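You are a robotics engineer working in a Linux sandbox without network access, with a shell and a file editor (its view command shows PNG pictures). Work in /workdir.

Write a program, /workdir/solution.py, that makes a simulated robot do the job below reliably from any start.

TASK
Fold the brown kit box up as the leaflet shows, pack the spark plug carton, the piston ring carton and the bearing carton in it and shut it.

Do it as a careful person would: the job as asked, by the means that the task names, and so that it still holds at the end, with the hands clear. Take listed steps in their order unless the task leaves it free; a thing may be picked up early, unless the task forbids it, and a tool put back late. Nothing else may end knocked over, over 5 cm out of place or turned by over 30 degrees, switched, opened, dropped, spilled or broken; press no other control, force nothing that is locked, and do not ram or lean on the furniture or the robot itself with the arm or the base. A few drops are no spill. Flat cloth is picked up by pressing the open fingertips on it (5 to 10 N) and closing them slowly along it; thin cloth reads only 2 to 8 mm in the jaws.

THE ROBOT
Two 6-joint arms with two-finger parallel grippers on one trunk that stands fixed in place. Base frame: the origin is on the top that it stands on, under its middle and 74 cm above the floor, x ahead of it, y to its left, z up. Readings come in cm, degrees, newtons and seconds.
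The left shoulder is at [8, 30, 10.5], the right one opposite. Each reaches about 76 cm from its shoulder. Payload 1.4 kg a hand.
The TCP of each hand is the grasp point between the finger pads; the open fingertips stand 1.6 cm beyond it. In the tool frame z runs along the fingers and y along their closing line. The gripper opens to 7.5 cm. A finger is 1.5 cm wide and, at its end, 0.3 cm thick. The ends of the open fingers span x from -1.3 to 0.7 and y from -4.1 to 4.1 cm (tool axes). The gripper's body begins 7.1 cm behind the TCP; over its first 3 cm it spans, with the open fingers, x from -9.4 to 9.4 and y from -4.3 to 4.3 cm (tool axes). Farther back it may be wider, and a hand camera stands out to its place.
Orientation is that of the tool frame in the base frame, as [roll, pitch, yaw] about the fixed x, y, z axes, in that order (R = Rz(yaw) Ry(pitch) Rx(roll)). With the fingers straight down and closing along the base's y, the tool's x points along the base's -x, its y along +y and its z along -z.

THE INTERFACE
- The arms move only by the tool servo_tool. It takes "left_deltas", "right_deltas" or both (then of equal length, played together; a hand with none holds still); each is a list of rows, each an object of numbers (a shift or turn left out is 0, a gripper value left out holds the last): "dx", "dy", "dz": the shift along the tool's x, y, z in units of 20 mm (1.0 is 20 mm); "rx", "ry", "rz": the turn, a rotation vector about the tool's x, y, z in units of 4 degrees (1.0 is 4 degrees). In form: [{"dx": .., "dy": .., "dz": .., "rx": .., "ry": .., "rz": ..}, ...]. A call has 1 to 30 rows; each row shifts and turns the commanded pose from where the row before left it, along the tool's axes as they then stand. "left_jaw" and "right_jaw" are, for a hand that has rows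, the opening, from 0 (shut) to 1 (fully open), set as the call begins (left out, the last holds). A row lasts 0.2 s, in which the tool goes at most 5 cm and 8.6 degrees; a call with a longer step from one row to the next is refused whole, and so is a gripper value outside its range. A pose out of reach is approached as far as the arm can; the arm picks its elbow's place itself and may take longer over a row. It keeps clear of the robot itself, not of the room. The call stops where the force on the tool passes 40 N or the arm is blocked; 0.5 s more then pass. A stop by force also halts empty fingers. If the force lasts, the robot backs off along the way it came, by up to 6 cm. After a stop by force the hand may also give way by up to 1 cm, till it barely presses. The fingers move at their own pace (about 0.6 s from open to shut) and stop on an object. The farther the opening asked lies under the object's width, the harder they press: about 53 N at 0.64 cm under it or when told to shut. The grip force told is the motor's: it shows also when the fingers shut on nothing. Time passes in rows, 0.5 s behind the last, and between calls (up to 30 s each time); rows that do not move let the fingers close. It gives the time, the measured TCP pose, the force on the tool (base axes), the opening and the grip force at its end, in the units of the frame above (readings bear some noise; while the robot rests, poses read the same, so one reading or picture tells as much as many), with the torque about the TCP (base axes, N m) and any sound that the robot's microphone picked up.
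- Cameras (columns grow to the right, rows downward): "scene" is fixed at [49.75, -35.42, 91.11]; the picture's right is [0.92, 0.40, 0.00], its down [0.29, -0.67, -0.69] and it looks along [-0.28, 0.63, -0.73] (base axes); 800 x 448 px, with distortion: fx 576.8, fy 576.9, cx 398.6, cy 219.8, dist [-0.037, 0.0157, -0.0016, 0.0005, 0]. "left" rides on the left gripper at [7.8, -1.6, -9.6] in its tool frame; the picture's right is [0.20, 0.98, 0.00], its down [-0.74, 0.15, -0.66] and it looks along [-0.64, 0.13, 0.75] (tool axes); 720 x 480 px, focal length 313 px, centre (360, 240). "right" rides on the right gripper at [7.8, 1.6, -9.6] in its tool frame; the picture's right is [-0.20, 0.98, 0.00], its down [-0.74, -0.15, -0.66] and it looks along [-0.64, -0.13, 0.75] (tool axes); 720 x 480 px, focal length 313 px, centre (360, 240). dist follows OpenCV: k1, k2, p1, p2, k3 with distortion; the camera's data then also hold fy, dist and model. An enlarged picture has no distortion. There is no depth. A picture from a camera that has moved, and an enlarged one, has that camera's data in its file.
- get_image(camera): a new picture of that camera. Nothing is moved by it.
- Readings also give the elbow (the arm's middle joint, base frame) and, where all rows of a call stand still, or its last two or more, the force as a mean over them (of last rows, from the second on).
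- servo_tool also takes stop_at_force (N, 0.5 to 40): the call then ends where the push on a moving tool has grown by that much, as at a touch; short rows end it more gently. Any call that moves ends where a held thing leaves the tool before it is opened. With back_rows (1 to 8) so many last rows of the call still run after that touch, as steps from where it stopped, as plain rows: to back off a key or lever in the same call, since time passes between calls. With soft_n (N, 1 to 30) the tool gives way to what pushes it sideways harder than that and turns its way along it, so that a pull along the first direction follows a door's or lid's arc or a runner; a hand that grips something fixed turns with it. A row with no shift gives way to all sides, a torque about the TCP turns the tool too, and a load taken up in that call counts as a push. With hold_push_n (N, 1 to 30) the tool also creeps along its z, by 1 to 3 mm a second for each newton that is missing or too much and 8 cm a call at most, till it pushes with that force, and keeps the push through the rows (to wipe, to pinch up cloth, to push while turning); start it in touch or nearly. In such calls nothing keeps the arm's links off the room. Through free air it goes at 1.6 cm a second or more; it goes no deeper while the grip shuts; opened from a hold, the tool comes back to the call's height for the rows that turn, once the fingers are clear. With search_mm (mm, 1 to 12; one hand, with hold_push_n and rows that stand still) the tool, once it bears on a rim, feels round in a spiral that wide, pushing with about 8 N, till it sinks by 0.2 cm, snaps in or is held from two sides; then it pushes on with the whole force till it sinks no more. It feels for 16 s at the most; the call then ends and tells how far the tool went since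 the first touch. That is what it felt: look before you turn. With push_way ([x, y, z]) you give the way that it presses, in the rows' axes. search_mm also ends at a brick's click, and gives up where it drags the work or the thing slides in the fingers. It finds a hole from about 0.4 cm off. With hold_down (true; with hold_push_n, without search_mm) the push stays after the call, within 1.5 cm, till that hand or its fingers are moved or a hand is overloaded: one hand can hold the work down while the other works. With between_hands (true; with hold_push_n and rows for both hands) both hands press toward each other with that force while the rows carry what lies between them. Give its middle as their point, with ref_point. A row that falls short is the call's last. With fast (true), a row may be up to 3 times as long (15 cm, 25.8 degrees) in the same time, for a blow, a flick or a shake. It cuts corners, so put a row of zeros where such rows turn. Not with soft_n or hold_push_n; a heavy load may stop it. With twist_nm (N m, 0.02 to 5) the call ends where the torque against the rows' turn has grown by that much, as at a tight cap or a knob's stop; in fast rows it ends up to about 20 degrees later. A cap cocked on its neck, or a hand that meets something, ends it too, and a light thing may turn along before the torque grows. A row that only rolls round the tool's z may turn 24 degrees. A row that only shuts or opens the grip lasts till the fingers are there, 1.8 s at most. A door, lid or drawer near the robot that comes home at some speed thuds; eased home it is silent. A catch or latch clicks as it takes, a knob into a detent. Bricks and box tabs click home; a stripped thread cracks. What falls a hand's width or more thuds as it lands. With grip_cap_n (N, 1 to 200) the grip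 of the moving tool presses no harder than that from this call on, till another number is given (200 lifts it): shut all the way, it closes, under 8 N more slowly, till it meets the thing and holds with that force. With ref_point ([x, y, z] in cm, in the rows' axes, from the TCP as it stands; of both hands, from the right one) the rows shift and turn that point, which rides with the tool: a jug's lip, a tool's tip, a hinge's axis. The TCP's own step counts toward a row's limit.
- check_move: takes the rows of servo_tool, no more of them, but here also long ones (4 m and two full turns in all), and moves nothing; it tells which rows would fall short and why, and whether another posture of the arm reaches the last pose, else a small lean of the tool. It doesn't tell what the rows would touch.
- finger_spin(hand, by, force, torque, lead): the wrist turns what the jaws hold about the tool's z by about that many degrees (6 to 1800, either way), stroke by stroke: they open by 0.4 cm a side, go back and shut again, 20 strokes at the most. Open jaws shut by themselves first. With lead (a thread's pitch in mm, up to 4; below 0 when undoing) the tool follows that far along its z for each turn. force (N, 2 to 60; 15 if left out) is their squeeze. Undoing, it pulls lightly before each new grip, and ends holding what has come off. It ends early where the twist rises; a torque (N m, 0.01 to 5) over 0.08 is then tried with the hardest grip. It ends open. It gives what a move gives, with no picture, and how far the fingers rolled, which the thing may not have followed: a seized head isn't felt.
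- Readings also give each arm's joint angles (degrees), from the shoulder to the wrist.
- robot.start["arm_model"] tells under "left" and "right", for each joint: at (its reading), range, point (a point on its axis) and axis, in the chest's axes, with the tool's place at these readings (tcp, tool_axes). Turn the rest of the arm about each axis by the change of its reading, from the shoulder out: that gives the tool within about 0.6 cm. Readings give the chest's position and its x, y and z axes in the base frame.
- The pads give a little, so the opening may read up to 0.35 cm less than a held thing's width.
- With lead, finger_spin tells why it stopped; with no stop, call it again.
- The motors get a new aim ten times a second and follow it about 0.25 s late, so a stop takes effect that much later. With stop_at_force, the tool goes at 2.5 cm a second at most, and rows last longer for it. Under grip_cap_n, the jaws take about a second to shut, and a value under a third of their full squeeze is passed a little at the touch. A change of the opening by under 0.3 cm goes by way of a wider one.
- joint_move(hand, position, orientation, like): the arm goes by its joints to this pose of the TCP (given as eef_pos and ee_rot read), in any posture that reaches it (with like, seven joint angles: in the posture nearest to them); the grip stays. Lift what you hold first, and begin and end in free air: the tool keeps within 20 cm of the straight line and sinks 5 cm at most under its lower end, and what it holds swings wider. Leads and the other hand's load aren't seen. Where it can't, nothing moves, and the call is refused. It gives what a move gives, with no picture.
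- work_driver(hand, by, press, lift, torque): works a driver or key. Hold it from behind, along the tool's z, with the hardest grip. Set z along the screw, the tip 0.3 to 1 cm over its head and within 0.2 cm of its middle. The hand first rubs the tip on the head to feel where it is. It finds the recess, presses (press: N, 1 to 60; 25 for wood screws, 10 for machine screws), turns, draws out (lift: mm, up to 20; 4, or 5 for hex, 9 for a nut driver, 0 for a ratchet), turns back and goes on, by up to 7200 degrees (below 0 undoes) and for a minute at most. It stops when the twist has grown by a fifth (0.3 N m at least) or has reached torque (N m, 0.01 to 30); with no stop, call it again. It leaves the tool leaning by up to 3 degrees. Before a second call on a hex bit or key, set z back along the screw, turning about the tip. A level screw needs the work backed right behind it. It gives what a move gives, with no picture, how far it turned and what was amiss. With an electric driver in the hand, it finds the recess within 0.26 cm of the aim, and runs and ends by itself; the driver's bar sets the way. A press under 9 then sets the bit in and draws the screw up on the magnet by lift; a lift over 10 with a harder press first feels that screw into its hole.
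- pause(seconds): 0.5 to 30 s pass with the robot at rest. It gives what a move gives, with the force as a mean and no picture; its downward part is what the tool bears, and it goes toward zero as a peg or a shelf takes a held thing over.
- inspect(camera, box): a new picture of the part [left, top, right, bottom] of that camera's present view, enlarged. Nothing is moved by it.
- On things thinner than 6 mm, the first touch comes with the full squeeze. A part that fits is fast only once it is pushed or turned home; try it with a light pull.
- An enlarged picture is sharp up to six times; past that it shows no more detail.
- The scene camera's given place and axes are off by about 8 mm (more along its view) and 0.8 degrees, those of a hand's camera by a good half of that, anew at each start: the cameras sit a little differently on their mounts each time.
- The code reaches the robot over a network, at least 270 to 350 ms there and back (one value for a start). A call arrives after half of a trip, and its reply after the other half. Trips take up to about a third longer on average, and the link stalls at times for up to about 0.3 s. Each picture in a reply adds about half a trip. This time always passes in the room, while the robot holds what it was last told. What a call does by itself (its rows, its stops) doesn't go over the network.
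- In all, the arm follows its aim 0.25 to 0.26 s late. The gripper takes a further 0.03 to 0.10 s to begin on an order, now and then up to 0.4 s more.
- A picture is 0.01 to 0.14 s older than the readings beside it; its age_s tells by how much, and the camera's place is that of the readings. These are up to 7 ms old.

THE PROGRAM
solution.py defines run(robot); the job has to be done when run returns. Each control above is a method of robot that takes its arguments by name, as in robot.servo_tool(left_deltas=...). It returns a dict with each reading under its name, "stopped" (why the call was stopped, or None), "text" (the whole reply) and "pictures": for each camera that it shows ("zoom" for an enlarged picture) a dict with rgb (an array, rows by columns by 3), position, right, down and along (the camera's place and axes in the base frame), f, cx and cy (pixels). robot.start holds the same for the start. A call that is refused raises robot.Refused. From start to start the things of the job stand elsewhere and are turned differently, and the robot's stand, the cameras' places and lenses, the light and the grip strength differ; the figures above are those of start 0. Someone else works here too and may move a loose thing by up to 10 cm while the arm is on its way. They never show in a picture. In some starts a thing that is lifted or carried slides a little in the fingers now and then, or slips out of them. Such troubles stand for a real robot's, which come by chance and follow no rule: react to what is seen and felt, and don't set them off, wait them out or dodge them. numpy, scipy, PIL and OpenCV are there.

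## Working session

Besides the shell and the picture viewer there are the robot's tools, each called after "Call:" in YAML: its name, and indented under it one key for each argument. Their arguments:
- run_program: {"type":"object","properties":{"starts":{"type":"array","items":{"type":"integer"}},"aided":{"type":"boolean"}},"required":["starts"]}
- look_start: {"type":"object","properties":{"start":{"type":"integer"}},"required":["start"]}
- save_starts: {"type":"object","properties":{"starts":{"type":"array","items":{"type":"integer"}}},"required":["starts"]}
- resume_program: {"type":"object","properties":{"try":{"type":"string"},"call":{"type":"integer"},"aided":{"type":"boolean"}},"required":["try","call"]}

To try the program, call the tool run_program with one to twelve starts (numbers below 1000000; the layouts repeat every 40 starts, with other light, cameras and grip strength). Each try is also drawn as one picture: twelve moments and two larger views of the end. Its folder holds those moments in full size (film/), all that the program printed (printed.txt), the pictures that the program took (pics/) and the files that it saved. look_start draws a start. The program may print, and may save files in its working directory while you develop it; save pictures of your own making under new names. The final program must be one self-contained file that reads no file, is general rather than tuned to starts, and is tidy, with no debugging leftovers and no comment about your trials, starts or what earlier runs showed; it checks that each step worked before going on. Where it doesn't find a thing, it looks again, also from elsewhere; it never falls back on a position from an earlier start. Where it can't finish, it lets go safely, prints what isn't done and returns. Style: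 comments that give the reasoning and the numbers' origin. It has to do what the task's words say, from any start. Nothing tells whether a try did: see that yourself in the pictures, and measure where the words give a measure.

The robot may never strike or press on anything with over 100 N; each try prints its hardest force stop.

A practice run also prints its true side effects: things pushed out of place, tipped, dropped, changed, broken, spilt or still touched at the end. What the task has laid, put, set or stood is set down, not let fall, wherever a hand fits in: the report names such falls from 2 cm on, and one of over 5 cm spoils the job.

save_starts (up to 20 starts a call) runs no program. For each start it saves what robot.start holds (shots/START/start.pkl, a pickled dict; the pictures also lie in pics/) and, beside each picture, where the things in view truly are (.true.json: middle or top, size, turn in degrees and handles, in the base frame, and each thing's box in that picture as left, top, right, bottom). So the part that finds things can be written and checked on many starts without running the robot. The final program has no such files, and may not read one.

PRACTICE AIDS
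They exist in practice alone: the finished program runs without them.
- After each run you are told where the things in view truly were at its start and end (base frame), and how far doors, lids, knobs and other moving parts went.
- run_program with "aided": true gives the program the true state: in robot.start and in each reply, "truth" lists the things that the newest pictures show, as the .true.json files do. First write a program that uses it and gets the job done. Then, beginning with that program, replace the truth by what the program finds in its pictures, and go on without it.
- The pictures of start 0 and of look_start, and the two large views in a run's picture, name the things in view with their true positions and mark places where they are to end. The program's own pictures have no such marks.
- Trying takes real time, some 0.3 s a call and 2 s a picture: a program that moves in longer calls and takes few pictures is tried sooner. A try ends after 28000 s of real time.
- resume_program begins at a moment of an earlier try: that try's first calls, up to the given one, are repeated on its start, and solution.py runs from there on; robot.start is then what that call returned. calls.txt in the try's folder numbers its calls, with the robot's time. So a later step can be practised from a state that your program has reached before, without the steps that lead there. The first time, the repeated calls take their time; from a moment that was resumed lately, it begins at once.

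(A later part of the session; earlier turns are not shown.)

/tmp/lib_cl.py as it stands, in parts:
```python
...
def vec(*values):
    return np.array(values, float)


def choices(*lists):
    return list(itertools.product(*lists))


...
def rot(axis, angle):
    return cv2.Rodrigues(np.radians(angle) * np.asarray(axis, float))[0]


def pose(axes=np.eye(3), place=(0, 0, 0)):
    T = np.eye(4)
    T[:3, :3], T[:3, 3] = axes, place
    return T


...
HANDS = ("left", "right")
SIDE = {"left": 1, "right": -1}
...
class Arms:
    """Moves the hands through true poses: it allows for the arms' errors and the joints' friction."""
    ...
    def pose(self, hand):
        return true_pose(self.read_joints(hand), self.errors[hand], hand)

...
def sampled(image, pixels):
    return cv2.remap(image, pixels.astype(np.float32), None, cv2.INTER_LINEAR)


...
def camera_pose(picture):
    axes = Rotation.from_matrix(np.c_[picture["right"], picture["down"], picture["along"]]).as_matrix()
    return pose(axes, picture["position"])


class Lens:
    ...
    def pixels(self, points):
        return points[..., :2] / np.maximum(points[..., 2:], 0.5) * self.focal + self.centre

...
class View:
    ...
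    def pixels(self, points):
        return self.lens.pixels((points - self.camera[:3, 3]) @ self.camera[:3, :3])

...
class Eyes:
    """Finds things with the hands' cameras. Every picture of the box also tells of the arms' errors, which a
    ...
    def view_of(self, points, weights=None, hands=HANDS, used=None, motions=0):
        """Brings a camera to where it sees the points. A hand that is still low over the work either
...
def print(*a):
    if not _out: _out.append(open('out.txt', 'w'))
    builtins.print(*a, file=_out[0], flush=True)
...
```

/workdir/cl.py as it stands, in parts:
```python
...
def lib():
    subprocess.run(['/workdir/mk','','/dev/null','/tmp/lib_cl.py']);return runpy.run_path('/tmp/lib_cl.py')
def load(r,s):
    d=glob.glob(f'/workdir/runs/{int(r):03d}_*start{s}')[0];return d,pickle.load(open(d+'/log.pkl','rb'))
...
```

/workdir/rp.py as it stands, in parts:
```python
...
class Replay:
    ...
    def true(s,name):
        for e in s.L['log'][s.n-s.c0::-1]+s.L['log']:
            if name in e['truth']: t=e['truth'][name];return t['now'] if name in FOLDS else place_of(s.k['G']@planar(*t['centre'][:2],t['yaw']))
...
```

```bash
cd /workdir; cat src/dev.py; cat ed.py
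```

```text
# ---- development only
import pickle, builtins, time, traceback, base64, types
np.set_printoptions(precision=1, suppress=True, linewidth=200)
P = globals().get('P', {})
_out = []
def print(*a):
    if not _out: _out.append(open('out.txt', 'w'))
    builtins.print(*a, file=_out[0], flush=True)
short = lambda n: ''.join(w[0] for w in n.split()) if n != 'lid' else n
fm = lambda v, d=1: str(np.round(v, d).tolist()).replace(' ', '').replace('.0,', ',').replace('.0]', ']')
class Spy:
    def __init__(s, robot):
        s.r, s.start, s.Refused, s.truth, s.log, s.local, s.fresh, s.looks = robot, robot.start, robot.Refused, {}, [], type(robot).__name__ == 'Sim', {}, []
        s.note('start', robot.start, {})
    n = property(lambda s: len(s.log) - 1 + P.get('call', 0))
    def note(s, name, r, k):
        if 'left_eef_pos' in r: s.last = r
        s.now = {t['name'].replace('brown kit box ', ''): t for t in r.get('truth', [])}; s.truth.update(s.now); s.fresh.update(s.now if name == 'get_image' else {})
        s.log.append(dict(name=name, read={k: v for k, v in s.last.items() if k not in ('pictures', 'truth', 'text')}, truth=s.now, pics={c: {k: v for k, v in (p or {}).items() if k != 'rgb'} for c, p in r['pictures'].items()}))
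        extra = [l for l in r['text'].split('\n') if l and not l.startswith(('clock', 'left_', 'right_', 'chest', 'left joints', 'right joints', 'stops so'))]
        if extra and name == 'servo_tool': print('  !', s.n, [e[:160] for e in extra])
        return r
    def __getattr__(s, name): return lambda **k: s.note(name, getattr(s.r, name)(**k), k)
    G = np.eye(4)
    def place(s, n): t = s.truth[n]; return place_of(s.G @ planar(*t['centre'][:2], t['yaw']))
    def box(s): return Box(s.place('brown kit box'), {n: s.truth[n]['now'] for n in FOLDS if n in s.truth})
NAMES = dict(black='spares tray', yellow='spark plug carton', blue='piston ring carton', green='bearing carton')
class DevEyes(Eyes):
    def picture(e, hand):
        v = super().picture(hand); v.n = e.s.n; v.read = e.s.log[-1]['read']; v.truth = e.s.now; return v
    def match(e, view, guesses, names, spreads=(0, 12)):
        rec = dict(n=view.n, hand=view.hand, state=e.state.copy(), cov=e.covariance.copy(), guesses=[(g.place, g.angles) for g in guesses], names=list(names), spreads=spreads, read=view.read, grey=view.grey, truth=view.truth, G=e.s.G)
        f = super().match(view, guesses, names, spreads)
        if not e.__dict__.get('quiet'):
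            e.s.looks.append(dict(rec, fit=f and (f.box.place, f.box.angles, f.state))); e.tags.append(view.hand[0] + ('%d/%d' % (100 * f.borne.sum() / f.seen.sum(), f.seen.sum()) + '?' * len(doubtful(f, names)) if f else '-'))
        return f
    def search_box(e, box, views):
        e.quiet = 1; b = super().search_box(box, views); e.quiet = 0; print(e.s.n, 'search', fm(b.place)); return b
    def judge(e, b, tag, names):
        s = e.s; o = [s.n, tag, *e.tags, fm(b.place)]; e.tags = []; bad = False
        if 'brown kit box' in s.fresh:
            t = s.box(); d = b.place - t.place; d[2] = wrap(d[2]); o += ['d' + fm(d)]; bad = np.hypot(*d[:2]) > (1.2 if s.G[0, 3] else 2.5) or abs(d[2]) > 4
            for n in FOLDS:
                if n in s.fresh:
                    m = abs(b.angles[n] - t.angles[n])
                    if n in names or m > 5: o += ['%s=%.0f(%.0f)' % (short(n), b.angles[n], t.angles[n])]
                    bad |= m > (40 if n in ('wall top', 'inner wall') else 14)
            if bad:
                o += ['WRONG']
                if P.get('fix'): b = Box(t.place, {**b.angles, **{n: t.angles[n] for n in FOLDS if n in s.fresh}})
        else: o += ['%s=%.0f' % (short(n), b.angles[n]) for n in names]
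        if tag == 'look' or names or bad: print(*o)
        return b
    def find_box(e, guesses, names=(), count=1):
        e.s.fresh = {}; e.tags = []
        try: b = super().find_box(guesses, names, count)
        except Trouble as t:
            print('LOST', t, *e.tags)
            if not P.get('fix'): raise
            b = guesses[0]
        return e.judge(b, 'look', names)
    def glance(e, hand, *g, **k):
        e.s.fresh = {}; e.tags = []; b = super().glance(hand, *g, **k)
        if not b: print(e.s.n, 'GLANCE fails')
        return b and (e.judge(b, 'glance', BACK) if g[1:] else b)
class TrueEyes(DevEyes):
    def picture(e, hand):
        e.s.get_image(camera=hand); v = View.__new__(View); v.lens = e.lenses[hand]; v.camera = e.arms.pose(hand) @ v.lens.mount; v.free = v.lens.past_gripper(OPEN); return v
    def find_box(e, guesses, names=(), count=1):
        e.tags = []; used = {}
        for k in range(min(count, 2)): e.view_of(guesses[0].edge_points()[EDGE_CREASE == 0][::5], swung_by(names)[EDGE_PANEL[EDGE_CREASE == 0][::5]] + .15, [HANDS[k]] if count > 1 else HANDS, used)
        b = e.s.box(); print(e.s.n, 'look', fm(b.place), *['%s=%.0f' % (short(n), b.angles[n]) for n in names]); return b
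    def glance(e, hand, *g, **k): return e.s.box()
    def find_all(e):
        e.survey(); return e.s.box(), TRAY.at(e.s.place('spares tray')), {n: c.at(e.s.place(n)) for n, c in CARTONS.items()}
class DevJob(Job):
    def make_room(j, task):
        w = super().make_room(task); script = task.script; f = getattr(script, 'func', script)
        print(j.s.n, '>', f.__name__, short(getattr(script, 'keywords', {}).get('name', '')), *w, 'room %.1f' % script_room(script(j.box.at(ORIGIN), *w), [j.box.frame], j.box.at(ORIGIN).standing(task.outcome))[0]); return w
    def move_box(j, goal): print(j.s.n, 'move box to', fm(goal)); super().move_box(goal)
    def move_tray(j, goal): print(j.s.n, 'move tray to', fm(goal)); super().move_tray(goal)
    def look(j, *a, **k):
        if j.s.local and a and list(a[0].values()) == [24]: j.s.r.fold({n: 22 for n in a[0]}, j.s.r.d.eq_active[-1])
        if 'places' in k: print(j.s.n, 'to', fm(k['places'][-1], 0))
        super().look(*a, **k); j.keep()
    def keep(j):
        e = j.eyes; j.kept[j.s.n] = dict(state=e.state.copy(), cov=e.covariance.astype('f4'), greys=dict(e.greys), lenses={h: vars(l) for h, l in e.lenses.items()}, box=(j.box.place, j.box.angles), tray=j.tray.place, home=j.tray_home, front=j.tray_hand, cartons={n: c.place for n, c in j.cartons.items()}, G=j.s.G, step=j.step)
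_spot, _run = spot, run
def run(robot):
    global spot, sag
    s = Spy(robot); K = P.get('kept') and pickle.loads(base64.b64decode(P['kept']))
    if s.local: sag = lambda q: 0
    a = Arms(s); E = TrueEyes if s.local else DevEyes
    if s.local or K:
        s.start = dict(s.start, pictures={h: dict(rgb=np.zeros((480, 720, 3)), f=313, cx=360, cy=240, position=apply(a.sent[h], (7.8, -1.6 * SIDE[h], -9.6)), **{k: a.sent[h][:3, :3] @ v for k, v in dict(right=(.2 * SIDE[h], .98, 0), down=(-.74, .15 * SIDE[h], -.66), along=(-.64, .13 * SIDE[h], .75)).items()}) for h in HANDS})
    e = E(a); j = DevJob(a, e); e.s = j.s = s; e.tags = []; j.kept = {}
    def spot(view, block, spread, *least):
        n = NAMES[block.colour]; f = block.at(s.place(n)) if s.local else _spot(view, block, spread, *least); d = ''
        if f and n in s.now and not s.local: d = f.place - s.place(n); d[2] = wrap(d[2], 90 if block.colour == 'blue' else 180); d = 'd' + fm(d)
        print(s.n, 'spot', block.colour, fm(f.place) if f else 'NONE', d, *(['z', s.now[n]['centre'][2], s.now[n].get('tilt', '')] if n in s.now else [])); return f
    if K:
        e.believe(K['state'], K['cov'].astype(float) + 1e-6 * np.eye(59)); e.greys = K['greys']; e.first_pictures = {h: [0] * 7 for h in HANDS}
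        for h in HANDS: vars(e.lenses[h]).update(K['lenses'][h])
        j.box, j.tray, j.tray_home, j.tray_hand, s.G = Box(*K['box']), TRAY.at(K['tray']), K['home'], K['front'], K['G']; j.cartons = {n: CARTONS[n].at(p) for n, p in K['cartons'].items()}; j.keep_above([j.box])
        if K['step'] > 3: e.locked = {**dict(zip(FRONT, (89.5, 84, 95))), **dict.fromkeys((*SIDES, 'left front ear', 'right front ear'), 90.3)}
    elif P.get('first'):
        j.box, j.tray, j.cartons = e.find_all(); j.tray_hand = 'left' if j.tray.place[1] > j.box.place[1] else 'right'
    try:
        j.step = P.get('first', K['step'] if K else 0)
        if 'exp' in globals(): exp(s, a, j)
        for j.step, (name, step) in list(enumerate(j.steps()))[j.step:P.get('last', 99) + 1]:
            print('==', j.step, name, 'call', s.n, 'clock', round(s.last['clock']))
            try: step()
            except Trouble as t:
                if not P.get('go') or j.step == 0: raise
                print('TROUBLE', t); a.back_off()
            if j.step == 0 and 'brown kit box' in s.truth and not s.local: s.G = j.box.frame @ np.linalg.inv(s.box().frame); print('errors', fm(e.state[:18]), fm(e.state[18:36]))
            if s.local and s.r.__dict__.get('clicked'): s.r.d.eq_active[-3:] = True
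        print('DONE')
    except Exception as t:
        print('TROUBLE', t if isinstance(t, Trouble) else '|'.join(l.strip() for l in traceback.format_exc().split('\n') if '^^' not in l)[-330:]); a.back_off()
    finally:
        if not s.local: pickle.dump(dict(log=s.log, looks=s.looks, kept=j.kept, lenses={h: vars(l) for h, l in e.lenses.items()}, call=P.get('call', 0)), open('log.pkl', 'wb'))
    for h in HANDS:
        with suppress(Trouble): a.park(h)
    s.get_image(camera='scene')
    print('END clock', round(s.last['clock']), *['%s=%.0f' % (short(k), t['now']) for k, t in s.truth.items() if 'now' in t])
def sub(f,a,b):
    f=f if '/' in f or '.' in f else __import__('glob').glob(f'/workdir/src/{f}_*.py')[0]
    t=open(f).read();assert t.count(a)==1,(f,a,t.count(a));open(f,'w').write(t.replace(a,b))
def put(f,a,b,new):
    f=f if '/' in f or '.' in f else __import__('glob').glob(f'/workdir/src/{f}_*.py')[0]
    t=open(f).read();assert t.count(a)==1,(f,a,t.count(a));i=t.index(a);j=t.index(b,i) if b else len(t);open(f,'w').write(t[:i]+new+t[j:])
```

```bash
cd /workdir; cp -r src old/src14; ./olq 58:56 | head -40; cat vt5.py; ls runs | tail -14
```

```text
[58:56] == 0 find the things and make call 0 clock 0; 12 search [21.6,-19.4,96.7]; 24 [21.6,-19.3,95.8]; 26 yellow NONE; 28 yellow NONE; 30 yellow NONE; 44 yellow NONE; 46 yellow NONE; 48 yellow NONE; 50 yellow NONE; 52 yellow NONE; 54 yellow NONE; 56 yellow NONE; 58 yellow NONE; 60 yellow NONE; TROUBLE the yellow carton is not to be seen
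from rp import *
import multiprocessing as mp,re
LOCK={**dict(zip(FRONT,(89.5,84,95))),**dict.fromkeys((*SIDES,'left front ear','right front ear'),90.3)}
def one(d):
    r,st=re.findall(r'\d+',d);R=Replay(str(int(r)),st);o=[]
    for k in R.L['looks']:
        if list(k['spreads'])!=[0] or len(k['guesses'])<2: continue
        s=f"{r}:{st}:{k['n']} "
        for mode in (0,1,2):
            v=R.view(k['n']);R.e.believe(k['state'].copy(),k['cov'].copy());t=R.box();R.e.locked=LOCK;v=R.e.picture(v.hand)
            G=[Box(*g) for g in k['guesses']]
            if mode==0: s+='true %.0f %.0f %.0f'%tuple(t.angles[n] for n in BACK)
            if mode==2: G=G[:1]+[G[0].folded({'lid':a}) for a in (66,50,74)]+G[1:]
            f=R.e.match(v,G,['lid'] if mode==1 else [],[0])
            s+=' | '+('%.0f %.0f %.0f'%tuple(f.box.angles[n] for n in BACK)+' %d%% e%s'%(100*f.borne.sum()/f.seen.sum(),fm(apply(np.linalg.inv(t.frame),apply(f.box.panels['lid flap'],(0,29.5,0)))[1:]-flap_edge(t.at(ORIGIN)))) if f else 'NONE')
        o.append(s)
    return '\n'.join(o)
with mp.Pool(2) as p:
    for o in p.imap(one,[f[:-8] for f in sorted(glob.glob(sys.argv[1]+'/out.txt')) if 'glance' in open(f).read()]): print(o)
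056_start6
057_start35
058_start41
058_start43
058_start45
058_start48
058_start50
058_start52
058_start53
058_start56
058_start57
058_start58
058_start60
058_start61
```

```bash
cd /workdir; cat lay.py; python3 lay.py 2>/dev/null | head -50
```

```text
import json,glob,numpy as np
for n in range(40):
    T={}
    for f in glob.glob(f'shots/{n}/pics/*.true.json'):
        for t in json.load(open(f))['things']: T[t['name']]=t
    g=lambda k:'%3.0f %3.0f %4.0f'%(*T[k]['centre'][:2],T[k]['yaw']) if k in T else '     ?      '
    oth=[(k[:8],np.round(t.get('centre',t.get('top',[0,0]))[:2]).astype(int).tolist()) for k,t in T.items() if not any(w in k for w in('box','tray','carton'))]
    print(n,'|',g('brown kit box'),'|',g('spares tray'),'|',*oth)
0 |  22  23  112 |  23  55   41 |
1 |  16  -7  103 |  24  30 -151 |
2 |  20  -7   59 |  30  23  155 |
3 |  21 -16   85 |  29  12   97 |
4 |  24 -35   97 |  27   4 -110 |
5 |  15   4  -75 |  29 -20   87 | ('blue wor', [57, -30]) ('red work', [57, 50])
6 |  26 -37   63 |      ?       |
7 |  16   7  -94 |  24 -27    7 | ('red work', [57, 40]) ('blue wor', [57, -40])
8 |  19  13  -59 |  24 -14   87 | ('blue wor', [57, -20])
9 |  20  -5   58 |  27  19  -90 |
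10 |  17   8  -88 |  27 -25 -130 | ('blue wor', [57, -30]) ('red work', [57, 50])
11 |  26 -38 -160 |  25   6   53 |
12 |  25 -20  105 |  29  14  104 |
13 |  22  -7   92 |  31  29    4 |
14 |  18  47  -12 |  21   6   -3 | ('blue wor', [57, 0])
15 |  27 -10  138 |  32  26   13 |
16 |  22 -20   95 |  18  14   96 |
17 |  21  -2 -163 |  29  32 -134 |
18 |  22 -22  108 |  24  11  -56 |
19 |  26  -1 -164 |  24  37 -170 |
20 |  29  12 -149 |      ?       |
21 |  20   4 -129 |  27 -34    0 | ('red work', [57, 40]) ('blue wor', [57, -40])
22 |  18   6  -82 |  25 -33  -12 | ('red work', [57, 40]) ('blue wor', [57, -40])
23 |  20 -15   93 |  20  12  -84 |
24 |  16   4 -114 |  28 -24   80 | ('blue wor', [57, -30]) ('red work', [57, 50])
25 |  24 -22  102 |  15  14  -95 |
26 |  20 -12  155 |  24  23  180 |
27 |  22 -22   72 |  22   8 -119 |
28 |  22 -39 -175 |  18   7 -159 |
29 |  23  -9   74 |  29  23 -137 |
30 |  20  -9   70 |  24  18  -84 |
31 |  22 -49  144 |  18  -3   16 |
32 |  30 -31 -165 |      ?       |
33 |  18  10  -77 |  24 -28 -171 | ('blue wor', [57, -30]) ('red work', [57, 50])
34 |  27 -27 -156 |  30  22  -91 |
35 |  16  47  176 |  27   5   20 | ('blue wor', [57, 0])
36 |  22 -20   95 |  27   9    6 |
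37 |  25 -26  163 |  24  15  -78 |
38 |  18  -6  104 |  26  25  167 |
39 |  21  -5  125 |  30  29 -165 |
```

```bash
cd /workdir; cat > /tmp/l2.py <<'E'
import json,glob,numpy as np
for n in range(40):
    T={}
    for f in glob.glob(f'shots/{n}/pics/*.true.json'):
        for t in json.load(open(f))['things']: T[t['name']]=t
    g=lambda k:'%3.0f %3.0f'%tuple(T[k]['centre'][:2]) if k in T else '   ?   '
    xs=[T[k]['centre'][0] for k in T if 'carton' in k]
    if xs and min(xs)<16: print(n,g('spares tray'),'|',*[g(k)+' |' for k in ('spark plug carton','piston ring carton','bearing carton')])
E
python3 /tmp/l2.py; cat rp.py; ls runs/058_start56/pics | head -40
```

```text
8  24 -14 |  16 -13 |  24 -13 |  32 -14 |
16  18  14 |   9  13 |  17  14 |  26  14 |
20    ?    |  14  60 |  21  57 |  29  54 |
23  20  12 |  29  13 |    ?    |  12  12 |
25  15  14 |  23  14 |  15  14 |   7  15 |
27  22   8 |  29   4 |  22   8 |  15  12 |
28  18   7 |  21  -1 |    ?    |  16  14 |
30  24  18 |  32  19 |  24  18 |  16  17 |
32    ?    |  15  -0 |  22   4 |  29   8 |
from cl import *
globals().update({k:v for k,v in lib().items() if not k.startswith('__') and k!='print'})
class Replay:
    def __init__(s,r,st):
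        s.d,L=load(r,st);s.L=L;s.c0=L['call'];fs=sorted(f for f in glob.glob(s.d+'/pics/*.png') if 'scene' not in f and '/000_' not in f)
        fs.sort(key=lambda f:int(f.split('/')[-1].split('_')[0]))
        s.ns=[n+s.c0 for n,e in enumerate(L['log']) if n and e['pics'] and 'scene' not in e['pics']];s.file=dict(zip(s.ns,fs[-len(s.ns):]))
        s.start=dict(L['log'][0]['read'],pictures={h:dict(rgb=np.zeros((480,720,3)),f=313,cx=360,cy=240,position=(0,0,0),right=X,down=Y,along=Z) for h in HANDS})
        s.a=Arms(s);s.e=Eyes(s.a);s.e.first_pictures={h:[0]*7 for h in HANDS}
        for h in HANDS: vars(s.e.lenses[h]).update(L['lenses'][h])
    def get_image(s,camera): return dict(pictures={camera:dict(s.E['pics'][camera],rgb=cv2.imread(s.file[s.n])[...,::-1])})
    def view(s,n):
        s.n=n;s.E=s.L['log'][n-s.c0];h=list(s.E['pics'])[0];s.a.reply=s.E['read'];s.truth=s.E['truth']
        s.k=k=min((k for k in s.L['looks'] if k['hand']==h),key=lambda k:abs(k['n']-n)+(99 if k['n']<22 and n<14 else 0));s.e.believe(k['state'].copy(),k['cov'].copy());s.e.greys[h]=k['grey']
        return s.e.picture(h)
    def true(s,name):
        for e in s.L['log'][s.n-s.c0::-1]+s.L['log']:
            if name in e['truth']: t=e['truth'][name];return t['now'] if name in FOLDS else place_of(s.k['G']@planar(*t['centre'][:2],t['yaw']))
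    def box(s): return Box(s.true('brown kit box'),{n:s.true(n) for n in FOLDS})
def draw(v,b,tag=''):
    im=np.ascontiguousarray(v.rgb[...,::-1].astype('u1'))
    if b:
        *_,px,n=v.edges_of(b)
        if len(px):
            off,c=v.nearest_edges(px,n,3)
            for p,k in zip(px,c*(abs(off)<2.1)): cv2.circle(im,p.round().astype(int).tolist(),2,(0,200,0) if k>.5 else (0,0,255),-1)
    cv2.putText(im,tag,(5,470),0,1,(0,255,255),2);return im
def show(ims,cols=3,sc=.6):
    ims=ims+[ims[0]*0]*(-len(ims)%cols);cv2.imwrite('/workdir/v/a.png',cv2.resize(np.vstack([np.hstack(ims[i:i+cols]) for i in range(0,len(ims),cols)]),None,fx=sc,fy=sc,interpolation=cv2.INTER_AREA))
if __name__=='__main__':
    ims=[]
    for a in sys.argv[1:]:
        r,st,*ns=a.split(':');R=Replay(r,st)
        for n in ns: n=min(m for m in R.ns if m>=int(n));ims.append(draw(R.view(n),None,f'{st}:{n}'))
    show(ims,min(3,len(ims)))
000_left.json
000_left.png
000_right.json
000_right.png
000_scene.json
000_scene.png
002_left.json
002_left.png
005_right.json
005_right.png
007_left.json
007_left.png
010_right.json
010_right.png
012_left.json
012_left.png
015_right.json
015_right.png
018_left.json
018_left.png
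020_right.json
020_right.png
023_left.json
023_left.png
025_right.json
025_right.png
028_left.json
028_left.png
030_right.json
030_right.png
033_left.json
033_left.png
036_left.json
036_left.png
038_left.json
038_left.png
041_left.json
041_left.png
043_right.json
043_right.png
```

```bash
cd /workdir; cat lj.py; cat cl.py; cat pu.py; cat gf.py; cat olq; cat rs.py; wc -l sim.py
```

```text
"""lj.py LAYOUTS [k=v ...]: the whole job on the replica; logs in /tmp/lj/N/out.txt"""
import sys,os,runpy,subprocess,time,multiprocessing as mp
os.environ['OMP_NUM_THREADS']=os.environ['OPENBLAS_NUM_THREADS']='1'
sys.path.insert(0,'/workdir');import sim
P={k:eval(v) for k,v in (a.split('=',1) for a in sys.argv[2:])}
S=f'/tmp/lj{os.getpid()}.py';subprocess.run(['/workdir/mk','',P.get('x','/dev/null'),S])
def one(n):
    d=f'/tmp/lj/{n}';os.makedirs(d,exist_ok=True);os.chdir(d);t=time.time()
    b,tr=sim.layout(n)
    if tr==(25,45,0): tr=(26,b[1]+35,40)
    g=runpy.run_path(S,dict(P=dict(P,n=n),Sim=sim.Sim));r=g['setup']() if 'setup' in g else sim.Sim(b,tr,err=P.get('err',0),seed=n);g['run'](r);r.film()
    L=open('out.txt').read();return f'{n} {time.time()-t:.0f}s '+' '.join(f'{k}:{L.count(k)}' for k in('move box',' > ','Backing','TOUCH','TIGHT') if k in L)+' '+' '.join(l[:400 if l[0]!='E' else 14] for l in L.split('\n') if l.startswith(('TROUBLE','RES') if 'RES' in L else ('DONE','TROUBLE','END')))
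N=eval(sys.argv[1])
with mp.Pool(2,maxtasksperchild=1) as p:
    for o in p.imap(one,N): print(o,flush=True)
import sys,pickle,glob,runpy,numpy as np,subprocess
def lib():
    subprocess.run(['/workdir/mk','','/dev/null','/tmp/lib_cl.py']);return runpy.run_path('/tmp/lib_cl.py')
def load(r,s):
    d=glob.glob(f'/workdir/runs/{int(r):03d}_*start{s}')[0];return d,pickle.load(open(d+'/log.pkl','rb'))
if __name__=='__main__':
    globals().update({k:v for k,v in lib().items() if not k.startswith('__') and k!='print'})
    for a in sys.argv[1:]:
        r,s,lo,hi=a.split(':')[:4];d,L=load(r,s);print(a);c0=L['call']
        for n in range(int(lo),int(hi)+1):
            e=L['log'][n-c0];p=L['log'][n-c0-1]
            if e['name']!='servo_tool': continue
            K=L['kept'][max([k for k in L['kept'] if k<n] or [min(L['kept'])])];F=np.linalg.inv(planar(*K['box'][0]))
            for h in HANDS:
                R=e['read']
                if np.abs(np.subtract(R[h+'_eef_pos'],p['read'][h+'_eef_pos'])).max()<.02 and abs(R[h+'_opening']-p['read'][h+'_opening'])<.05 and np.linalg.norm(np.subtract(R[h+'_contact_force'],p['read'][h+'_contact_force']))<6: continue
                q=joints(pose(Rotation.from_euler('xyz',R[h+'_ee_rot'],degrees=True).as_matrix(),R[h+'_eef_pos']),h);T=F@true_pose(q,K['state'][ARM[h]],h);o=R[h+'_opening']
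                print(' ',n,h[0],fm(apply(T,[(0,-o/2,TIP),(0,o/2,TIP)] if o>1 else (0,0,TIP)),2),'z',fm(T[:3,2],2),'o',o,'F',fm(F[:3,:3]@R[h+'_contact_force'],0),'T',fm(F[:3,:3]@R[h+'_ft_torque'],2),'g',round(R[h+'_grasp_force']),'q',fm(q,0))
"""pu.py RUN: all pinches: opening at the gentle close, hard close; peak angle"""
from cl import *
import re
globals().update({k:v for k,v in lib().items() if not k.startswith('__') and k!='print'})
N={''.join(w[0] for w in n.split()):n for n in FOLDS}
for f in sorted(glob.glob(f'runs/{int(sys.argv[1]):03d}_*/out.txt')):
    st=re.findall(r"\d+",f)[1];d,L=load(sys.argv[1],st);log=L["log"];G=L['looks'][-1]['G']
    for m in re.finditer(r'(\d+) > pinch_up (\w+) (\w+) (\S+) (\S+) (\S+)',open(f).read()):
        n,name,h=int(m[1])-L['call'],N[m[2]],m[3]
        if sys.argv[2:] and not re.fullmatch(sys.argv[2],m[2]): continue
        k=min(L['looks'],key=lambda k:abs(k['n']-n));err=k['state'][ARM[h]]
        def tr(i,nm):
            for e in log[i::-1]:
                if nm in e['truth']: return e['truth'][nm]
        i=next((i for i in range(n+1,n+12) if log[i]['name']=='get_image'),None); s=''
        for j in (i+2,i+3,i+5,i+6):
            t=tr(j,'brown kit box');F=G@planar(*t['centre'][:2],t['yaw'])@CREASES[name];r=log[j]['read']
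            T=true_pose(joints(pose(Rotation.from_euler('xyz',r[h+'_ee_rot'],degrees=True).as_matrix(),r[h+'_eef_pos']),h),err,h);o=r[h+'_opening']
            p=apply(np.linalg.inv(F)@T,[(0,-o/2,TIP),(0,o/2,TIP)]);p=p[np.argsort(p[:,0])]
            s+=' | %.1f %.1f dz%.2f g%.0f a%.0f'%(p[0,0],p[1,0]-WIDTHS[name],p[1,2]-p[0,2],r[h+'_grasp_force'],tr(j,name)['now'])
        print(st,*m.groups(),s,'->%.0f'%tr(i+10,name)['now'])
import pickle,sys
for a in sys.argv[1:]:
    r,n,lo,hi=map(int,a.split(':'))
    L=pickle.load(open(f'runs/{r:03d}_start{n}/log.pkl','rb')); log=L['log']; c0=L['call']
    print(a,' | '.join('%d t%.1f '%(i,log[i-c0]['read']['clock'])+' '.join('%s %.2f/%.0f'%(h[0],log[i-c0]['read'][h+'_opening'],log[i-c0]['read'][h+'_grasp_force']) for h in('left','right')) for i in range(lo,hi)))
#!/bin/bash
/workdir/ol "$@" | sed -E 's/ [lr][0-9]+\/[0-9]+\?*//g; s/ d\[-?0(\.[0-4])?,-?0(\.[0-4])?,-?[01](\.[0-9])?\]//g; s/[0-9]+ to \[[^]]*\]; //g; s/crease_over/co/g; s/pinch_up/pu/g'
# rs.py RUN START CALL 'extra P' [exp.py]: dev build for resume
import sys,pickle,base64,subprocess
r,n,c=map(int,sys.argv[1:4]); L=pickle.load(open(f'runs/{r:03d}_start{n}/log.pkl','rb'))
k=max(i for i in L['kept'] if i<=c); print('kept at',k,'step',L['kept'][k]['step'])
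subprocess.run(['./mk',f"call={c},kept='{base64.b64encode(pickle.dumps(L['kept'][k])).decode()}',"+(sys.argv[4] if sys.argv[4:] else ''),*sys.argv[5:]])
141 sim.py
```

```bash
cd /workdir; cat sim.py
```

```text
"""local replica: python3 sim.py START [solution.py]"""
import mujoco,numpy as np,json,glob,sys,os,runpy,cv2,pickle,collections
from scipy.spatial.transform import Rotation as Rot
from kin import ik,fk
import plan
S=lambda *a:' '.join('%.6f'%(v/100) for v in np.ravel(a))
SD={'left':1,'right':-1}
def model(box,tray,mu=.8,mf=1.,kc=.02):
    meshes=[];H={}
    def prism(name,P,o):
        P=np.array(P,float)-o
        if len(P)==2: return f'<geom name="{name}" class="card" type="box" pos="{S(*P.mean(0),0)}" size="{S(*abs(P[1]-P[0])/2,.15)}"/>'
        meshes.append(f'<mesh name="{name}" vertex="{S([[*p,z] for p in P for z in(-.15,.15)])}"/>');return f'<geom name="{name}" class="card" type="mesh" mesh="{name}"/>'
    def panel(name,o,po,axis,P,length,kids=''):
        H[name]=length
        return f'<body name="{name}" pos="{S(o[0]-po[0],o[1]-po[1],0)}"><joint name="{name}" axis="{axis}" stiffness="{kc*length}" damping="{.0004*length}" armature="{3e-6*length}" frictionloss="{.048*kc*length}" solimpfriction=".999 .9999 .001" solreffriction=".004 1" range="-90 178"/>{prism(name,P,o)}{kids}</body>'
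    b=''.join(prism(f'base{i}',P,(0,0)) for i,P in enumerate(([(-9.15,-6.03),(9.15,6.9)],[(-9.15,-6.9),(9.15,-6.48)])));wings=''
    for n,s in(('left',-1),('right',1)):
        o=(9.15*s,0)
        ears=''.join(panel(f'{n} {m} ear',(9.15*s,6.57*t),o,f'{t} 0 0',np.array([(10,6.57),(9.4,7.3),(9.4,12.55),(13.25,12.55),(14.3,10.55),(14.3,6.57)])*(s,t),4.9) for m,t in(('front',-1),('back',1)))
        b+=panel(n+' side',o,(0,0),f'0 {-s} 0',[(9.15*s,-6.57),(14.46*s,6.57)],13.1,ears)
        wings+=panel(n+' lid wing',(8.68*s,18),(0,12.22),f'0 {-s} 0',np.array([(8.7,12.9),(10.3,13.7),(11.7,15.2),(13.2,17.8),(13.2,22.55),(8.7,24.3)])*(s,1),11.4)
    b+=panel('front wall',(0,-6.9),(0,0),'-1 0 0',[(-9.25,-6.9),(9.25,-12.21)],18.4,panel('wall top',(0,-12.21),(0,-6.9),'-1 0 0',[(-8.85,-12.21),(8.85,-12.88)],17.7,panel('inner wall',(0,-12.88),(0,-12.21),'-1 0 0',[(-8.82,-12.88),(8.82,-12.88),(8.55,-17.95),(-8.55,-17.95)],17.6,''.join(prism(f'tab{k}',[(3.3*k,-17.95),(6.75*k,-18.25)],(0,-12.88)) for k in(1,-1)))))
    b+=panel('back wall',(0,6.9),(0,0),'1 0 0',[(-9.15,6.9),(9.15,12.22)],18.3,panel('lid',(0,12.22),(0,6.9),'1 0 0',[(-8.68,12.22),(8.68,25.02)],17.6,wings+panel('lid flap',(0,25.02),(0,12.22),'1 0 0',[(-8.2,25.02),(8.2,25.02),(7.05,29.5),(-7.05,29.5)],16.4)))
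    w=f'<body name="base" pos="{S(box[0],box[1],.15)}" euler="0 0 {box[2]}"><freejoint name="base"/>{b}</body>'
    rim=''.join(f'<geom type="box" pos="{S(x,y,.5)}" size="{S(a,c,.5)}" mass=".02" rgba=".2 .2 .2 1"/>' for x,y,a,c in((6.35,0,.15,12.5),(-6.35,0,.15,12.5),(0,12.35,6.5,.15),(0,-12.35,6.5,.15)))
    w+=f'<body name="spares tray" pos="{S(tray[0],tray[1],0)}" euler="0 0 {tray[2]}"><freejoint/><geom type="box" pos="0 0 .002" size=".065 .125 .002" mass=".1" rgba=".2 .2 .2 1"/>{rim}</body>'
    a=np.radians(tray[2])
    for n,y,sz,c in(('spark plug',8.2,(8.6,2.2,2.2),'1 1 0'),('piston ring',.4,(5.6,5.6,1.7),'0 0 1'),('bearing',-8,(4.4,3.4,2),'0 1 0')):
        w+=f'<body name="{n} carton" pos="{S(tray[0]-y*np.sin(a),tray[1]+y*np.cos(a),.4+sz[2]/2)}" euler="0 0 {tray[2]}"><freejoint/><geom type="box" size="{S(np.array(sz)/2)}" mass=".06" rgba="{c} 1"/></body>'
    eq=act=''
    for k in(1,-1): meshes.append(f'<mesh name="f{k}" vertex="{S([(x,k*y,1.6-z) for x,t,z in((.6,.3,0),(-.6,.3,0),(.7,1.7,5.6),(-5.6,1,5.6),(-2,2,5.6),(.7,2.2,8.7),(-6.5,2.2,8.7)) for y in(0,t)])}"/>')
    for h,s in SD.items():
        def link(i,pos,ax,m,com,fr,kids):
            sp=''.join(f'<geom class="arm" size="{S(p[3])}" pos="{S(p[:3]*(1,s,1)+((4.4,0,16.6) if i==6 else 0))}"/>' for p in plan.P[plan.L==i] if not(i==6 and p[2]>-6))
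            return f'<body name="{h}{i}" pos="{S(pos)}" gravcomp="1"><joint name="{h}{i}" axis="{ax}" armature="{.032 if i<4 else .002}" frictionloss="{fr}" damping="{5 if i<4 else 1.5}" solimpfriction=".99 .999 .001"/><inertial pos="{S(com)}" mass="{m}" diaginertia=".001 .001 .001"/>{sp}{kids}</body>'
        f=''.join(f'<body name="{h} finger{k}" pos=".044 0 .166" gravcomp="1"><joint name="{h}f{k}" type="slide" axis="0 {k} 0" range="0 .0375" armature="1" damping="30" solreflimit=".005 1"/><geom class="arm" type="mesh" mesh="f{k}" mass=".07" priority="2" friction="{mf} .003" condim="4" rgba=".3 .3 .35 1"/></body>' for k in(1,-1))
        e=np.radians(13.76)
        w+=link(1,(6,30*s,10.5),'0 0 1',.3,(0,0,0),.45,link(2,(2,0,0),'0 1 0',1.4,(0,0,13),.7,link(3,(0,0,26.4),'0 1 0',1,(-5,0,12),.8,link(4,(-25.23*np.sin(e),0,25.23*np.cos(e)),'0 1 0',.45,(-4,0,6),.1,link(5,(0,0,7.4),'-1 0 0',.4,(0,0,1),.06,link(6,(0,0,0),'0 0 1',.6,(0,0,7),.05,f))))))
        eq+=f'<joint joint1="{h}f1" joint2="{h}f-1" solref=".004 1" solimp=".99 .999 .001"/>'
        act+=''.join(f'<position joint="{h}{i}" kp="{80 if i<4 else 10}"/>' for i in range(1,7))+f'<position joint="{h}f1" kp="30000" kv="300" forcerange="-80 80"/>'
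    eq+=''.join(f'<joint name="{n}" joint1="{n}" polycoef="1.5708 0 0 0 0" active="false" solref=".005 1" solimp=".99 .999 .001"/>' for n in('front wall','wall top','inner wall'))
    xml=f'''<mujoco><option timestep=".002" cone="elliptic" impratio="10" integrator="implicitfast" noslip_iterations="2"><flag multiccd="enable"/></option><default><geom friction=".4" solref=".005 1" solimp=".98 .999 .001" contype="1" conaffinity="3"/><default class="card"><geom density="200" friction="{mu}" rgba=".8 .6 .35 1"/></default><default class="arm"><geom contype="2" conaffinity="0" rgba=".7 .7 .8 1"/></default></default>
<asset>{''.join(meshes)}</asset><worldbody><geom type="plane" size="1 1 1" priority="1" rgba=".5 .55 .5 1"/><geom class="arm" type="cylinder" size=".022 .3" pos="0 0 .31"/>{w}</worldbody><equality>{eq}</equality><actuator>{act}</actuator></mujoco>'''
    return mujoco.MjModel.from_xml_string(xml),H
def layout(n):
    T={}
    for f in glob.glob(f'/workdir/shots/{n%40}/pics/*.true.json'):
        for t in json.load(open(f))['things']: T[t['name']]=t
    g=lambda k:(*T[k]['centre'][:2],T[k]['yaw']) if k in T else (25,45,0)
    return g('brown kit box'),g('spares tray')
class Sim:
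    class Refused(Exception):pass
    def __init__(s,box,tray,err=0,seed=0,**k):
        s.m,s.len=model(box,tray,**k);s.H=list(s.len);s.kc=k.get('kc',.02);s.peak=np.zeros(len(s.H));m=s.m;s.ji=[m.joint(n).id for n in s.H];s.d=d=mujoco.MjData(m);s.hi=np.array([m.joint(n).qposadr[0] for n in s.H]);s.rng=np.random.default_rng(seed)
        s.qi={h:[m.joint(f'{h}{i}').qposadr[0] for i in range(1,7)] for h in SD};s.ci={'left':0,'right':7};s.cmd={};s.jaw={h:1 for h in SD}
        s.off={h:s.rng.normal(0,1,3)*err*(1,1,.6) if 0 else s.rng.normal(0,1,3)*err*np.array([1,1,.6]) for h in SD}
        for h in SD:
            s.cmd[h]=fk(np.array([.5,25.3,76.8,78.6,89.6,.6]),SD[h]);d.qpos[s.qi[h]]=d.ctrl[s.ci[h]:s.ci[h]+6]=s.toq(s.cmd[h],h)
            d.joint(h+'f1').qpos=d.joint(h+'f-1').qpos=d.ctrl[s.ci[h]+6]=.0375
        s.frames=[];s.touch=collections.Counter();s.snd='';s.worst=9;s.wait(.1);s.start=s.rep()
    def toq(s,T,h):
        T=T.copy();T[:3,3]+=s.off[h];q=np.radians(ik(T,SD[h])[0]);k=SD[h];return np.array([-q[0]*k,q[1],q[2],q[3],k*(q[4]-np.pi/2),-k*q[5]])
    def read(s,h):
        q=np.degrees(s.d.qpos[s.qi[h]]);k=SD[h];q=np.array([-q[0]*k,q[1],q[2],q[3],90+k*q[4],-k*q[5]]);T=fk(q,k);T[:3,3]-=s.off[h];return T,q
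    def wait(s,t,goal={}):
        m,d=s.m,s.d;n=max(1,round(t/.02));c0=d.ctrl.copy()
        for i in range(n):
            for h in SD:
                c=s.ci[h]
                if h in goal: d.ctrl[c:c+6]=c0[c:c+6]+(goal[h]-c0[c:c+6])*(i+1)/n
                x=d.joint(h+'f1').qpos[0];lim=m.actuator_forcerange[c+6,1]/30000+.0012
                d.ctrl[c+6]=np.clip(d.ctrl[c+6]+np.clip((s.jaw[h]*.0375 if s.jaw[h] else -.003)-d.ctrl[c+6],-.0012,.0012),x-lim,x+lim)
            mujoco.mj_step(m,d,10)
            a=np.degrees(d.qpos[s.hi]);r=np.degrees(m.qpos_spring[s.hi])
            s.peak=np.maximum(s.peak,abs(a));el=19+.32*np.maximum(s.peak,28);Ty=s.kc*.575*np.array([s.len[n] for n in s.H])*(1+.25*np.clip((70-s.peak)/40,0,1))
            r=r+np.maximum(a-el-r,0)*.01;r=np.where(a>-12,np.clip(r,a-el*1.15,np.maximum(a+16,0)),np.minimum(r,a+28))
            m.qpos_spring[s.hi]=np.radians(r);m.jnt_stiffness[s.ji]=Ty/np.radians(el)
            if not s.__dict__.get('clicked'):
                g=lambda n:np.degrees(d.joint(n).qpos[0]);f,t,w=g('front wall'),g('wall top'),g('inner wall')
                if f>83 and f+t+w>267 and t>78: s.clicked=1;s.snd='\nsound: click'
            if i%5==4:
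                for j,c in enumerate(d.contact):
                    f=np.zeros(6);mujoco.mj_contactForce(m,d,j,f);a,b=sorted(m.body(m.geom_bodyid[g]).name for g in c.geom)
                    if (a[-1].isdigit() and 'finger' not in a or b[-1].isdigit() and 'finger' not in b) and f[0]>.05: s.touch[a,b]=max(s.touch[a,b],round(float(f[0]),1))
    def contacts(s):
        m,d=s.m,s.d;o=collections.Counter()
        for j,c in enumerate(d.contact):
            f=np.zeros(6);mujoco.mj_contactForce(m,d,j,f);o['/'.join(sorted(m.body(m.geom_bodyid[g]).name for g in c.geom))]+=f[0]
        return {k:round(float(v),1) for k,v in o.items() if v>.3 and 'world' not in k and 'tray' not in k}
    def rep(s,text=''):
        m,d=s.m,s.d;r=dict(stopped=None,clock=d.time,pictures={},truth=[])
        if s.touch: text+='\nARM TOUCH '+str(dict(s.touch));s.touch.clear()
        r['text']='clock'+text+s.snd;s.snd=''
        for h in SD:
            T,q=s.read(h);jp,jr=np.zeros((2,3,m.nv));mujoco.mj_jac(m,d,jp,jr,T[:3,3]/100,m.body(h+'6').id);dof=[m.joint(f'{h}{i}').dofadr[0] for i in range(1,7)];c=s.ci[h]
            F=-np.linalg.solve(np.r_[jp,jr][:,dof].T,d.actuator_force[c:c+6])
            r.update({h+'_eef_pos':T[:3,3].round(2).tolist(),h+'_ee_rot':Rot.from_matrix(T[:3,:3]).as_euler('xyz',degrees=True).round(1).tolist(),h+'_contact_force':F[:3].round(1).tolist(),h+'_ft_torque':F[3:].round(2).tolist(),h+'_opening':round(float(d.joint(h+'f1').qpos[0])*200,2),h+'_grasp_force':round(abs(float(d.actuator_force[c+6]))/2,1),h+'_joint angles':np.insert(q,2,0).tolist()})
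        for n in['base','spares tray','spark plug carton','piston ring carton','bearing carton']:
            R=d.body(n).xmat.reshape(3,3);r['truth'].append(dict(name=n.replace('base','brown kit box'),centre=(d.body(n).xpos*100).round(1).tolist(),yaw=round(float(np.degrees(np.arctan2(R[1,0],R[0,0])))),tilt=round(float(np.degrees(np.arccos(min(1,R[2,2])))))))
        r['truth']+=[dict(name='brown kit box '+n,now=round(float(np.degrees(d.qpos[i])),1)) for n,i in zip(s.H,s.hi)]
        return r
    def servo_tool(s,**k):
        hs=[h for h in SD if h+'_deltas' in k];s.wait(.15);text='';worst=(.5,'')
        for h in hs:
            s.jaw[h]=k.get(h+'_jaw',s.jaw[h])
            if 'grip_cap_n' in k: s.m.actuator_forcerange[s.ci[h]+6]=np.array([-2,2])*min(42,k['grip_cap_n'])
        assert len(k[hs[0]+'_deltas'])<=30
        for i in range(len(k[hs[0]+'_deltas'])):
            for h in hs:
                r=k[h+'_deltas'][i];D=np.eye(4);D[:3,3]=[2*r.get(a,0) for a in('dx','dy','dz')];v=[4*r.get(a,0) for a in('rx','ry','rz')];D[:3,:3]=Rot.from_rotvec(v,degrees=True).as_matrix()
                if np.linalg.norm(v)>8.6 or np.linalg.norm(D[:3,3])>5: raise s.Refused('row too long')
                s.cmd[h]=s.cmd[h]@D;mg,q=plan.margins([s.cmd[h]],SD[h]);ap=plan.apart([s.cmd['left']],[s.cmd['right']])[0]
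                worst=min(worst,(min(mg.min(),ap),f'\nTIGHT {h} row {i} q{q[0].round()} joint,reach,own {mg[0].round(1)} apart {ap:.1f}'))
                if mg[0,:2].min()<0: text='\n'+h+' hand out of reach'
            if text:
                for h in hs: s.cmd[h]=s.read(h)[0]
                break
            s.wait(.2,{h:s.toq(s.cmd[h],h) for h in hs})
        s.wait(.25);r=s.rep(text+worst[1]);s.wait(.15);return r
    def pause(s,seconds): s.wait(min(seconds,2));return s.rep()
    def get_image(s,camera): s.wait(.2);return dict(s.rep(),pictures={camera:None})
    def check_move(s,**k): return dict(text='every row is in reach')
    def snap(s,label='',az=-30,el=20,dist=55,at=(0,0,5),fov=38):
        """view in the box frame: az 0 looks from +x"""
        m,d=s.m,s.d;R=d.body('base').xmat.reshape(3,3);yaw=np.arctan2(R[1,0],R[0,0]);a,e=np.radians(az)+yaw,np.radians(el);w,h=320,240
        u=-np.array([np.cos(a)*np.cos(e),np.sin(a)*np.cos(e),np.sin(e)]);p=d.body('base').xpos+Rot.from_euler('z',yaw).apply(at)/100-u*dist/100
        rt=np.cross(u,[0,0,1]);rt/=np.linalg.norm(rt);dn=np.cross(u,rt);f=w/2/np.tan(np.radians(fov/2));xx,yy=np.meshgrid(np.arange(w)-w/2,np.arange(h)-h/2)
        V=(u+xx[...,None]*rt/f+yy[...,None]*dn/f).reshape(-1,3);g=np.zeros(w*h,'i4');D=np.zeros(w*h);N=np.zeros(w*h*3)
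        for i in range(m.ngeom): n=m.body(m.geom_bodyid[i]).name;m.geom_group[i]=3 if n[-1] in'12345' and 'finger' not in n or m.geom_type[i]==5 else 0
        mujoco.mj_multiRay(m,d,p,V.ravel(),np.array([1,1,1,0,0,0],'u1'),1,-1,g,D,N,w*h,10)
        im=(m.geom_rgba[g,2::-1]*(.55+.45*N.reshape(-1,3)@(-u*.4+rt*.45+[0,0,.7]))[:,None]*255).clip(0,255).reshape(h,w,3).astype('u1');g=g.reshape(h,w)
        im[1:][g[1:]!=g[:-1]]=0;im[:,1:][g[:,1:]!=g[:,:-1]]=0;im=np.ascontiguousarray(im);cv2.putText(im,label,(3,14),0,.45,(0,255,255),1);s.frames.append(im)
    def film(s):
        F=s.frames
        if F: F=F+[F[0]*0]*(-len(F)%4);cv2.imwrite('/workdir/v/a.png',np.vstack([np.hstack(F[i:i+4]) for i in range(0,len(F),4)]))
    def fold(s,rest,lock=False):
        for n,a in rest.items():
            for k,i in zip(s.H,s.hi):
                if k.endswith(n): s.d.qpos[i],s.m.qpos_spring[i]=np.radians(np.broadcast_to(a,2));s.peak[s.H.index(k)]=(abs(np.ravel(a)[-1])+19)/.68
        s.d.eq_active[-3:]=lock;s.wait(.5);s.start=s.rep()
```

```bash
cd /workdir; cat > /tmp/cov.py <<'E'
import sys;sys.path.insert(0,'/workdir')
from cl import *
globals().update({k:v for k,v in lib().items() if not k.startswith('__') and k!='print'})
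S=pickle.load(open('/workdir/shots/16/start.pkl','rb'))
class Fake:
    class Refused(Exception):pass
    def __init__(s):
        s.start=S;s.T={h:pose(Rotation.from_euler('xyz',S[h+'_ee_rot'],degrees=True).as_matrix(),S[h+'_eef_pos']) for h in HANDS};s.M={h:np.linalg.inv(s.T[h])@camera_pose(S['pictures'][h]) for h in HANDS}
    def rep(s):
        r=dict(S,text='',stopped=None)
        for h in HANDS: r[h+'_eef_pos']=s.T[h][:3,3];r[h+'_ee_rot']=Rotation.from_matrix(s.T[h][:3,:3]).as_euler('xyz',degrees=True)
        return r
    def servo_tool(s,**k):
        for h in HANDS:
            for r in k.get(h+'_deltas',[]): s.T[h]=s.T[h]@pose(rot([4*r[a] for a in('rx','ry','rz')],1),[2*r[a] for a in('dx','dy','dz')])
        return s.rep()
    def get_image(s,camera):
        C=s.T[camera]@s.M[camera];return dict(pictures={camera:dict(S['pictures'][camera],position=C[:3,3],right=C[:3,0],down=C[:3,1],along=C[:3,2])})
for x0,n in ((13,3),(8,3),(8,4),(3,4)):
    r=Fake();a=Arms(r);e=Eyes(a)
    points, views = vec(*choices(range(x0, 41, 5), range(-62, 64, 5), [0])), []
    weights = np.ones(len(points))
    for hand in n * HANDS:
        views.append(e.view_of(points, weights * (1 + (points[:, 1] * SIDE[hand] > 0)), [hand]))
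        weights[sampled(views[-1].free, views[-1].pixels(points)[None])[0] > 0] /= 8
    print(x0,n)
    for x in range(45,0,-3):
        P_=vec(*[(x,y,0) for y in range(70,-71,-2)])
        print('%2d'%x,''.join(str(int(c)) if c else '.' for c in sum(sampled(v.free,v.pixels(P_)[None])[0]>0 for v in views)))
E
python3 /tmp/cov.py
```

```text
13 3
45 ..111111111211112323333311.11223333344432221211122222232111111222221111
42 ...111111112211123333333222111133333444222231111222233111111.2222222211
39 ....1111111122223332333322322122332334332332211123332211111122222221111
36 .....111111112223333333322332222222333333332222333222221112222222111111
33 .....11111111222222342222333322211233233332233332222221222222222111111.
30 11111111111111222221122223333321111222233333333222221222222222111111...
27 111111111111112221111222233333311121122332223322222222222222111111....1
24 11111111111111111111112222333322111222332222222222322222221122221111111
21 1111111111111..11111112233333332322222222222332222222222222221111111111
18 11111111112.....1111222223333333222222222333222222222211111111111111111
15 111111111.11111111111222222233332222222222222222222211111111111........
12 1111111...111111111..11111122221222222221112222222...11................
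 9 ...11.....................1111...111211111111..........................
 6 ...........................11...........11111..........................
 3 ............................................1..........................
8 3
45 111111111..111211111111111.1112222232222111121111122112211111122221111.
42 112111111..1222111111111112111122222222211121111112122111111122222211..
39 12221111.1112222111111111122111122122222212111111232111111..222222211..
36 222222221111122211111111112211111.1222222221111222221111..1122222111...
33 22222222111112222111211112222111...2222222112222211221.1111222211111...
30 2222222211111133111122111222221....12222222222211112121111122211111....
27 2222222111112122211112222222222...111123322222111112221111121111111....
24 222222221111111222211222222222111.122223222222222223222211.122222211111
21 22222222211111122111123222222221222222222222332222223333211222222211112
18 .22222222222221.1122221112222222222222222333222222223322222222222222222
15 ..12222222222111111..11111112322222222222212222222222222222222221111111
12 ....1222222211111..........22221222222221111222222...11.111111111111111
 9 .....1122222222..................111211111111...............11111111111
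 6 .......1122221..........................11111...................1111111
 3 ........1111111.............................1.......................111
8 4
45 111111111..111211111111111.1112223232222111121222233233322222222221111.
42 112111111..1222111111111112111133332222211121122223244332222233333211..
39 12221111.11122221111111111221222332222222121122223443332221133333332211
36 22222222111112221111111111232222212222222221222333343332112233333222111
33 22222222111112222111211112233222111322222212333332344323222333322222111
30 22222222111111331111221112223321111222222233333223343433312333222221111
27 22222221111121223111122222222331112211233233332233344433322321122221111
24 22222222111111133321122222222322212332232333333344454444321232222222222
21 22222222211111123222223222222232333333233333443333445555432222222211223
18 .22222222222221.1233332112222223333333333444333333345543332222222222222
15 ..122222222221111121122222212323333333333323333333323333333222221111111
12 ....1222222211111....11111133332333333332222333222...221222111111111111
 9 .....1122222222...........1111111222322222221...........111111111111111
 6 .......1122221.............111111111111111111............1111...1111111
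 3 ........1111111...........11111111..........1............1111.......111
3 4
45 222111111112111111222222111...1112111211....112222222333222211....11111
42 2222111111122111122222222111...222212222...1112222223322222211112211111
39 11122111111222222222222222111111222122222111122222232222222211222222222
36 11111111112333322222222222222211112122222222222222222222222232222222221
33 1111111.223333332222222222232221111322222223222221222222222332222222111
30 11111122113333332221112222222222111222222232222112222222211222222221111
27 22222222212333334111112222222222212211222222221122222232211221122211111
24 22222222222233333311112222222322112221122222222233332333211232222122222
21 22222222222122223332212222222232122222123222222222444443332222222222333
18 22222222222211112332223222222212222222221222222233344432221222222222222
15 22222222111221111122233333321112222222221113333333323222222222221111111
12 22222111111222111111.22233322222222222222222333222...221111111111111111
 9 221111111122222...........1222222222222222221...........111211111111111
 6 11111111112222.............11112222222221111.............11221111111111
 3 .1111111122221............11111111...11111111............1122111111111.
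```

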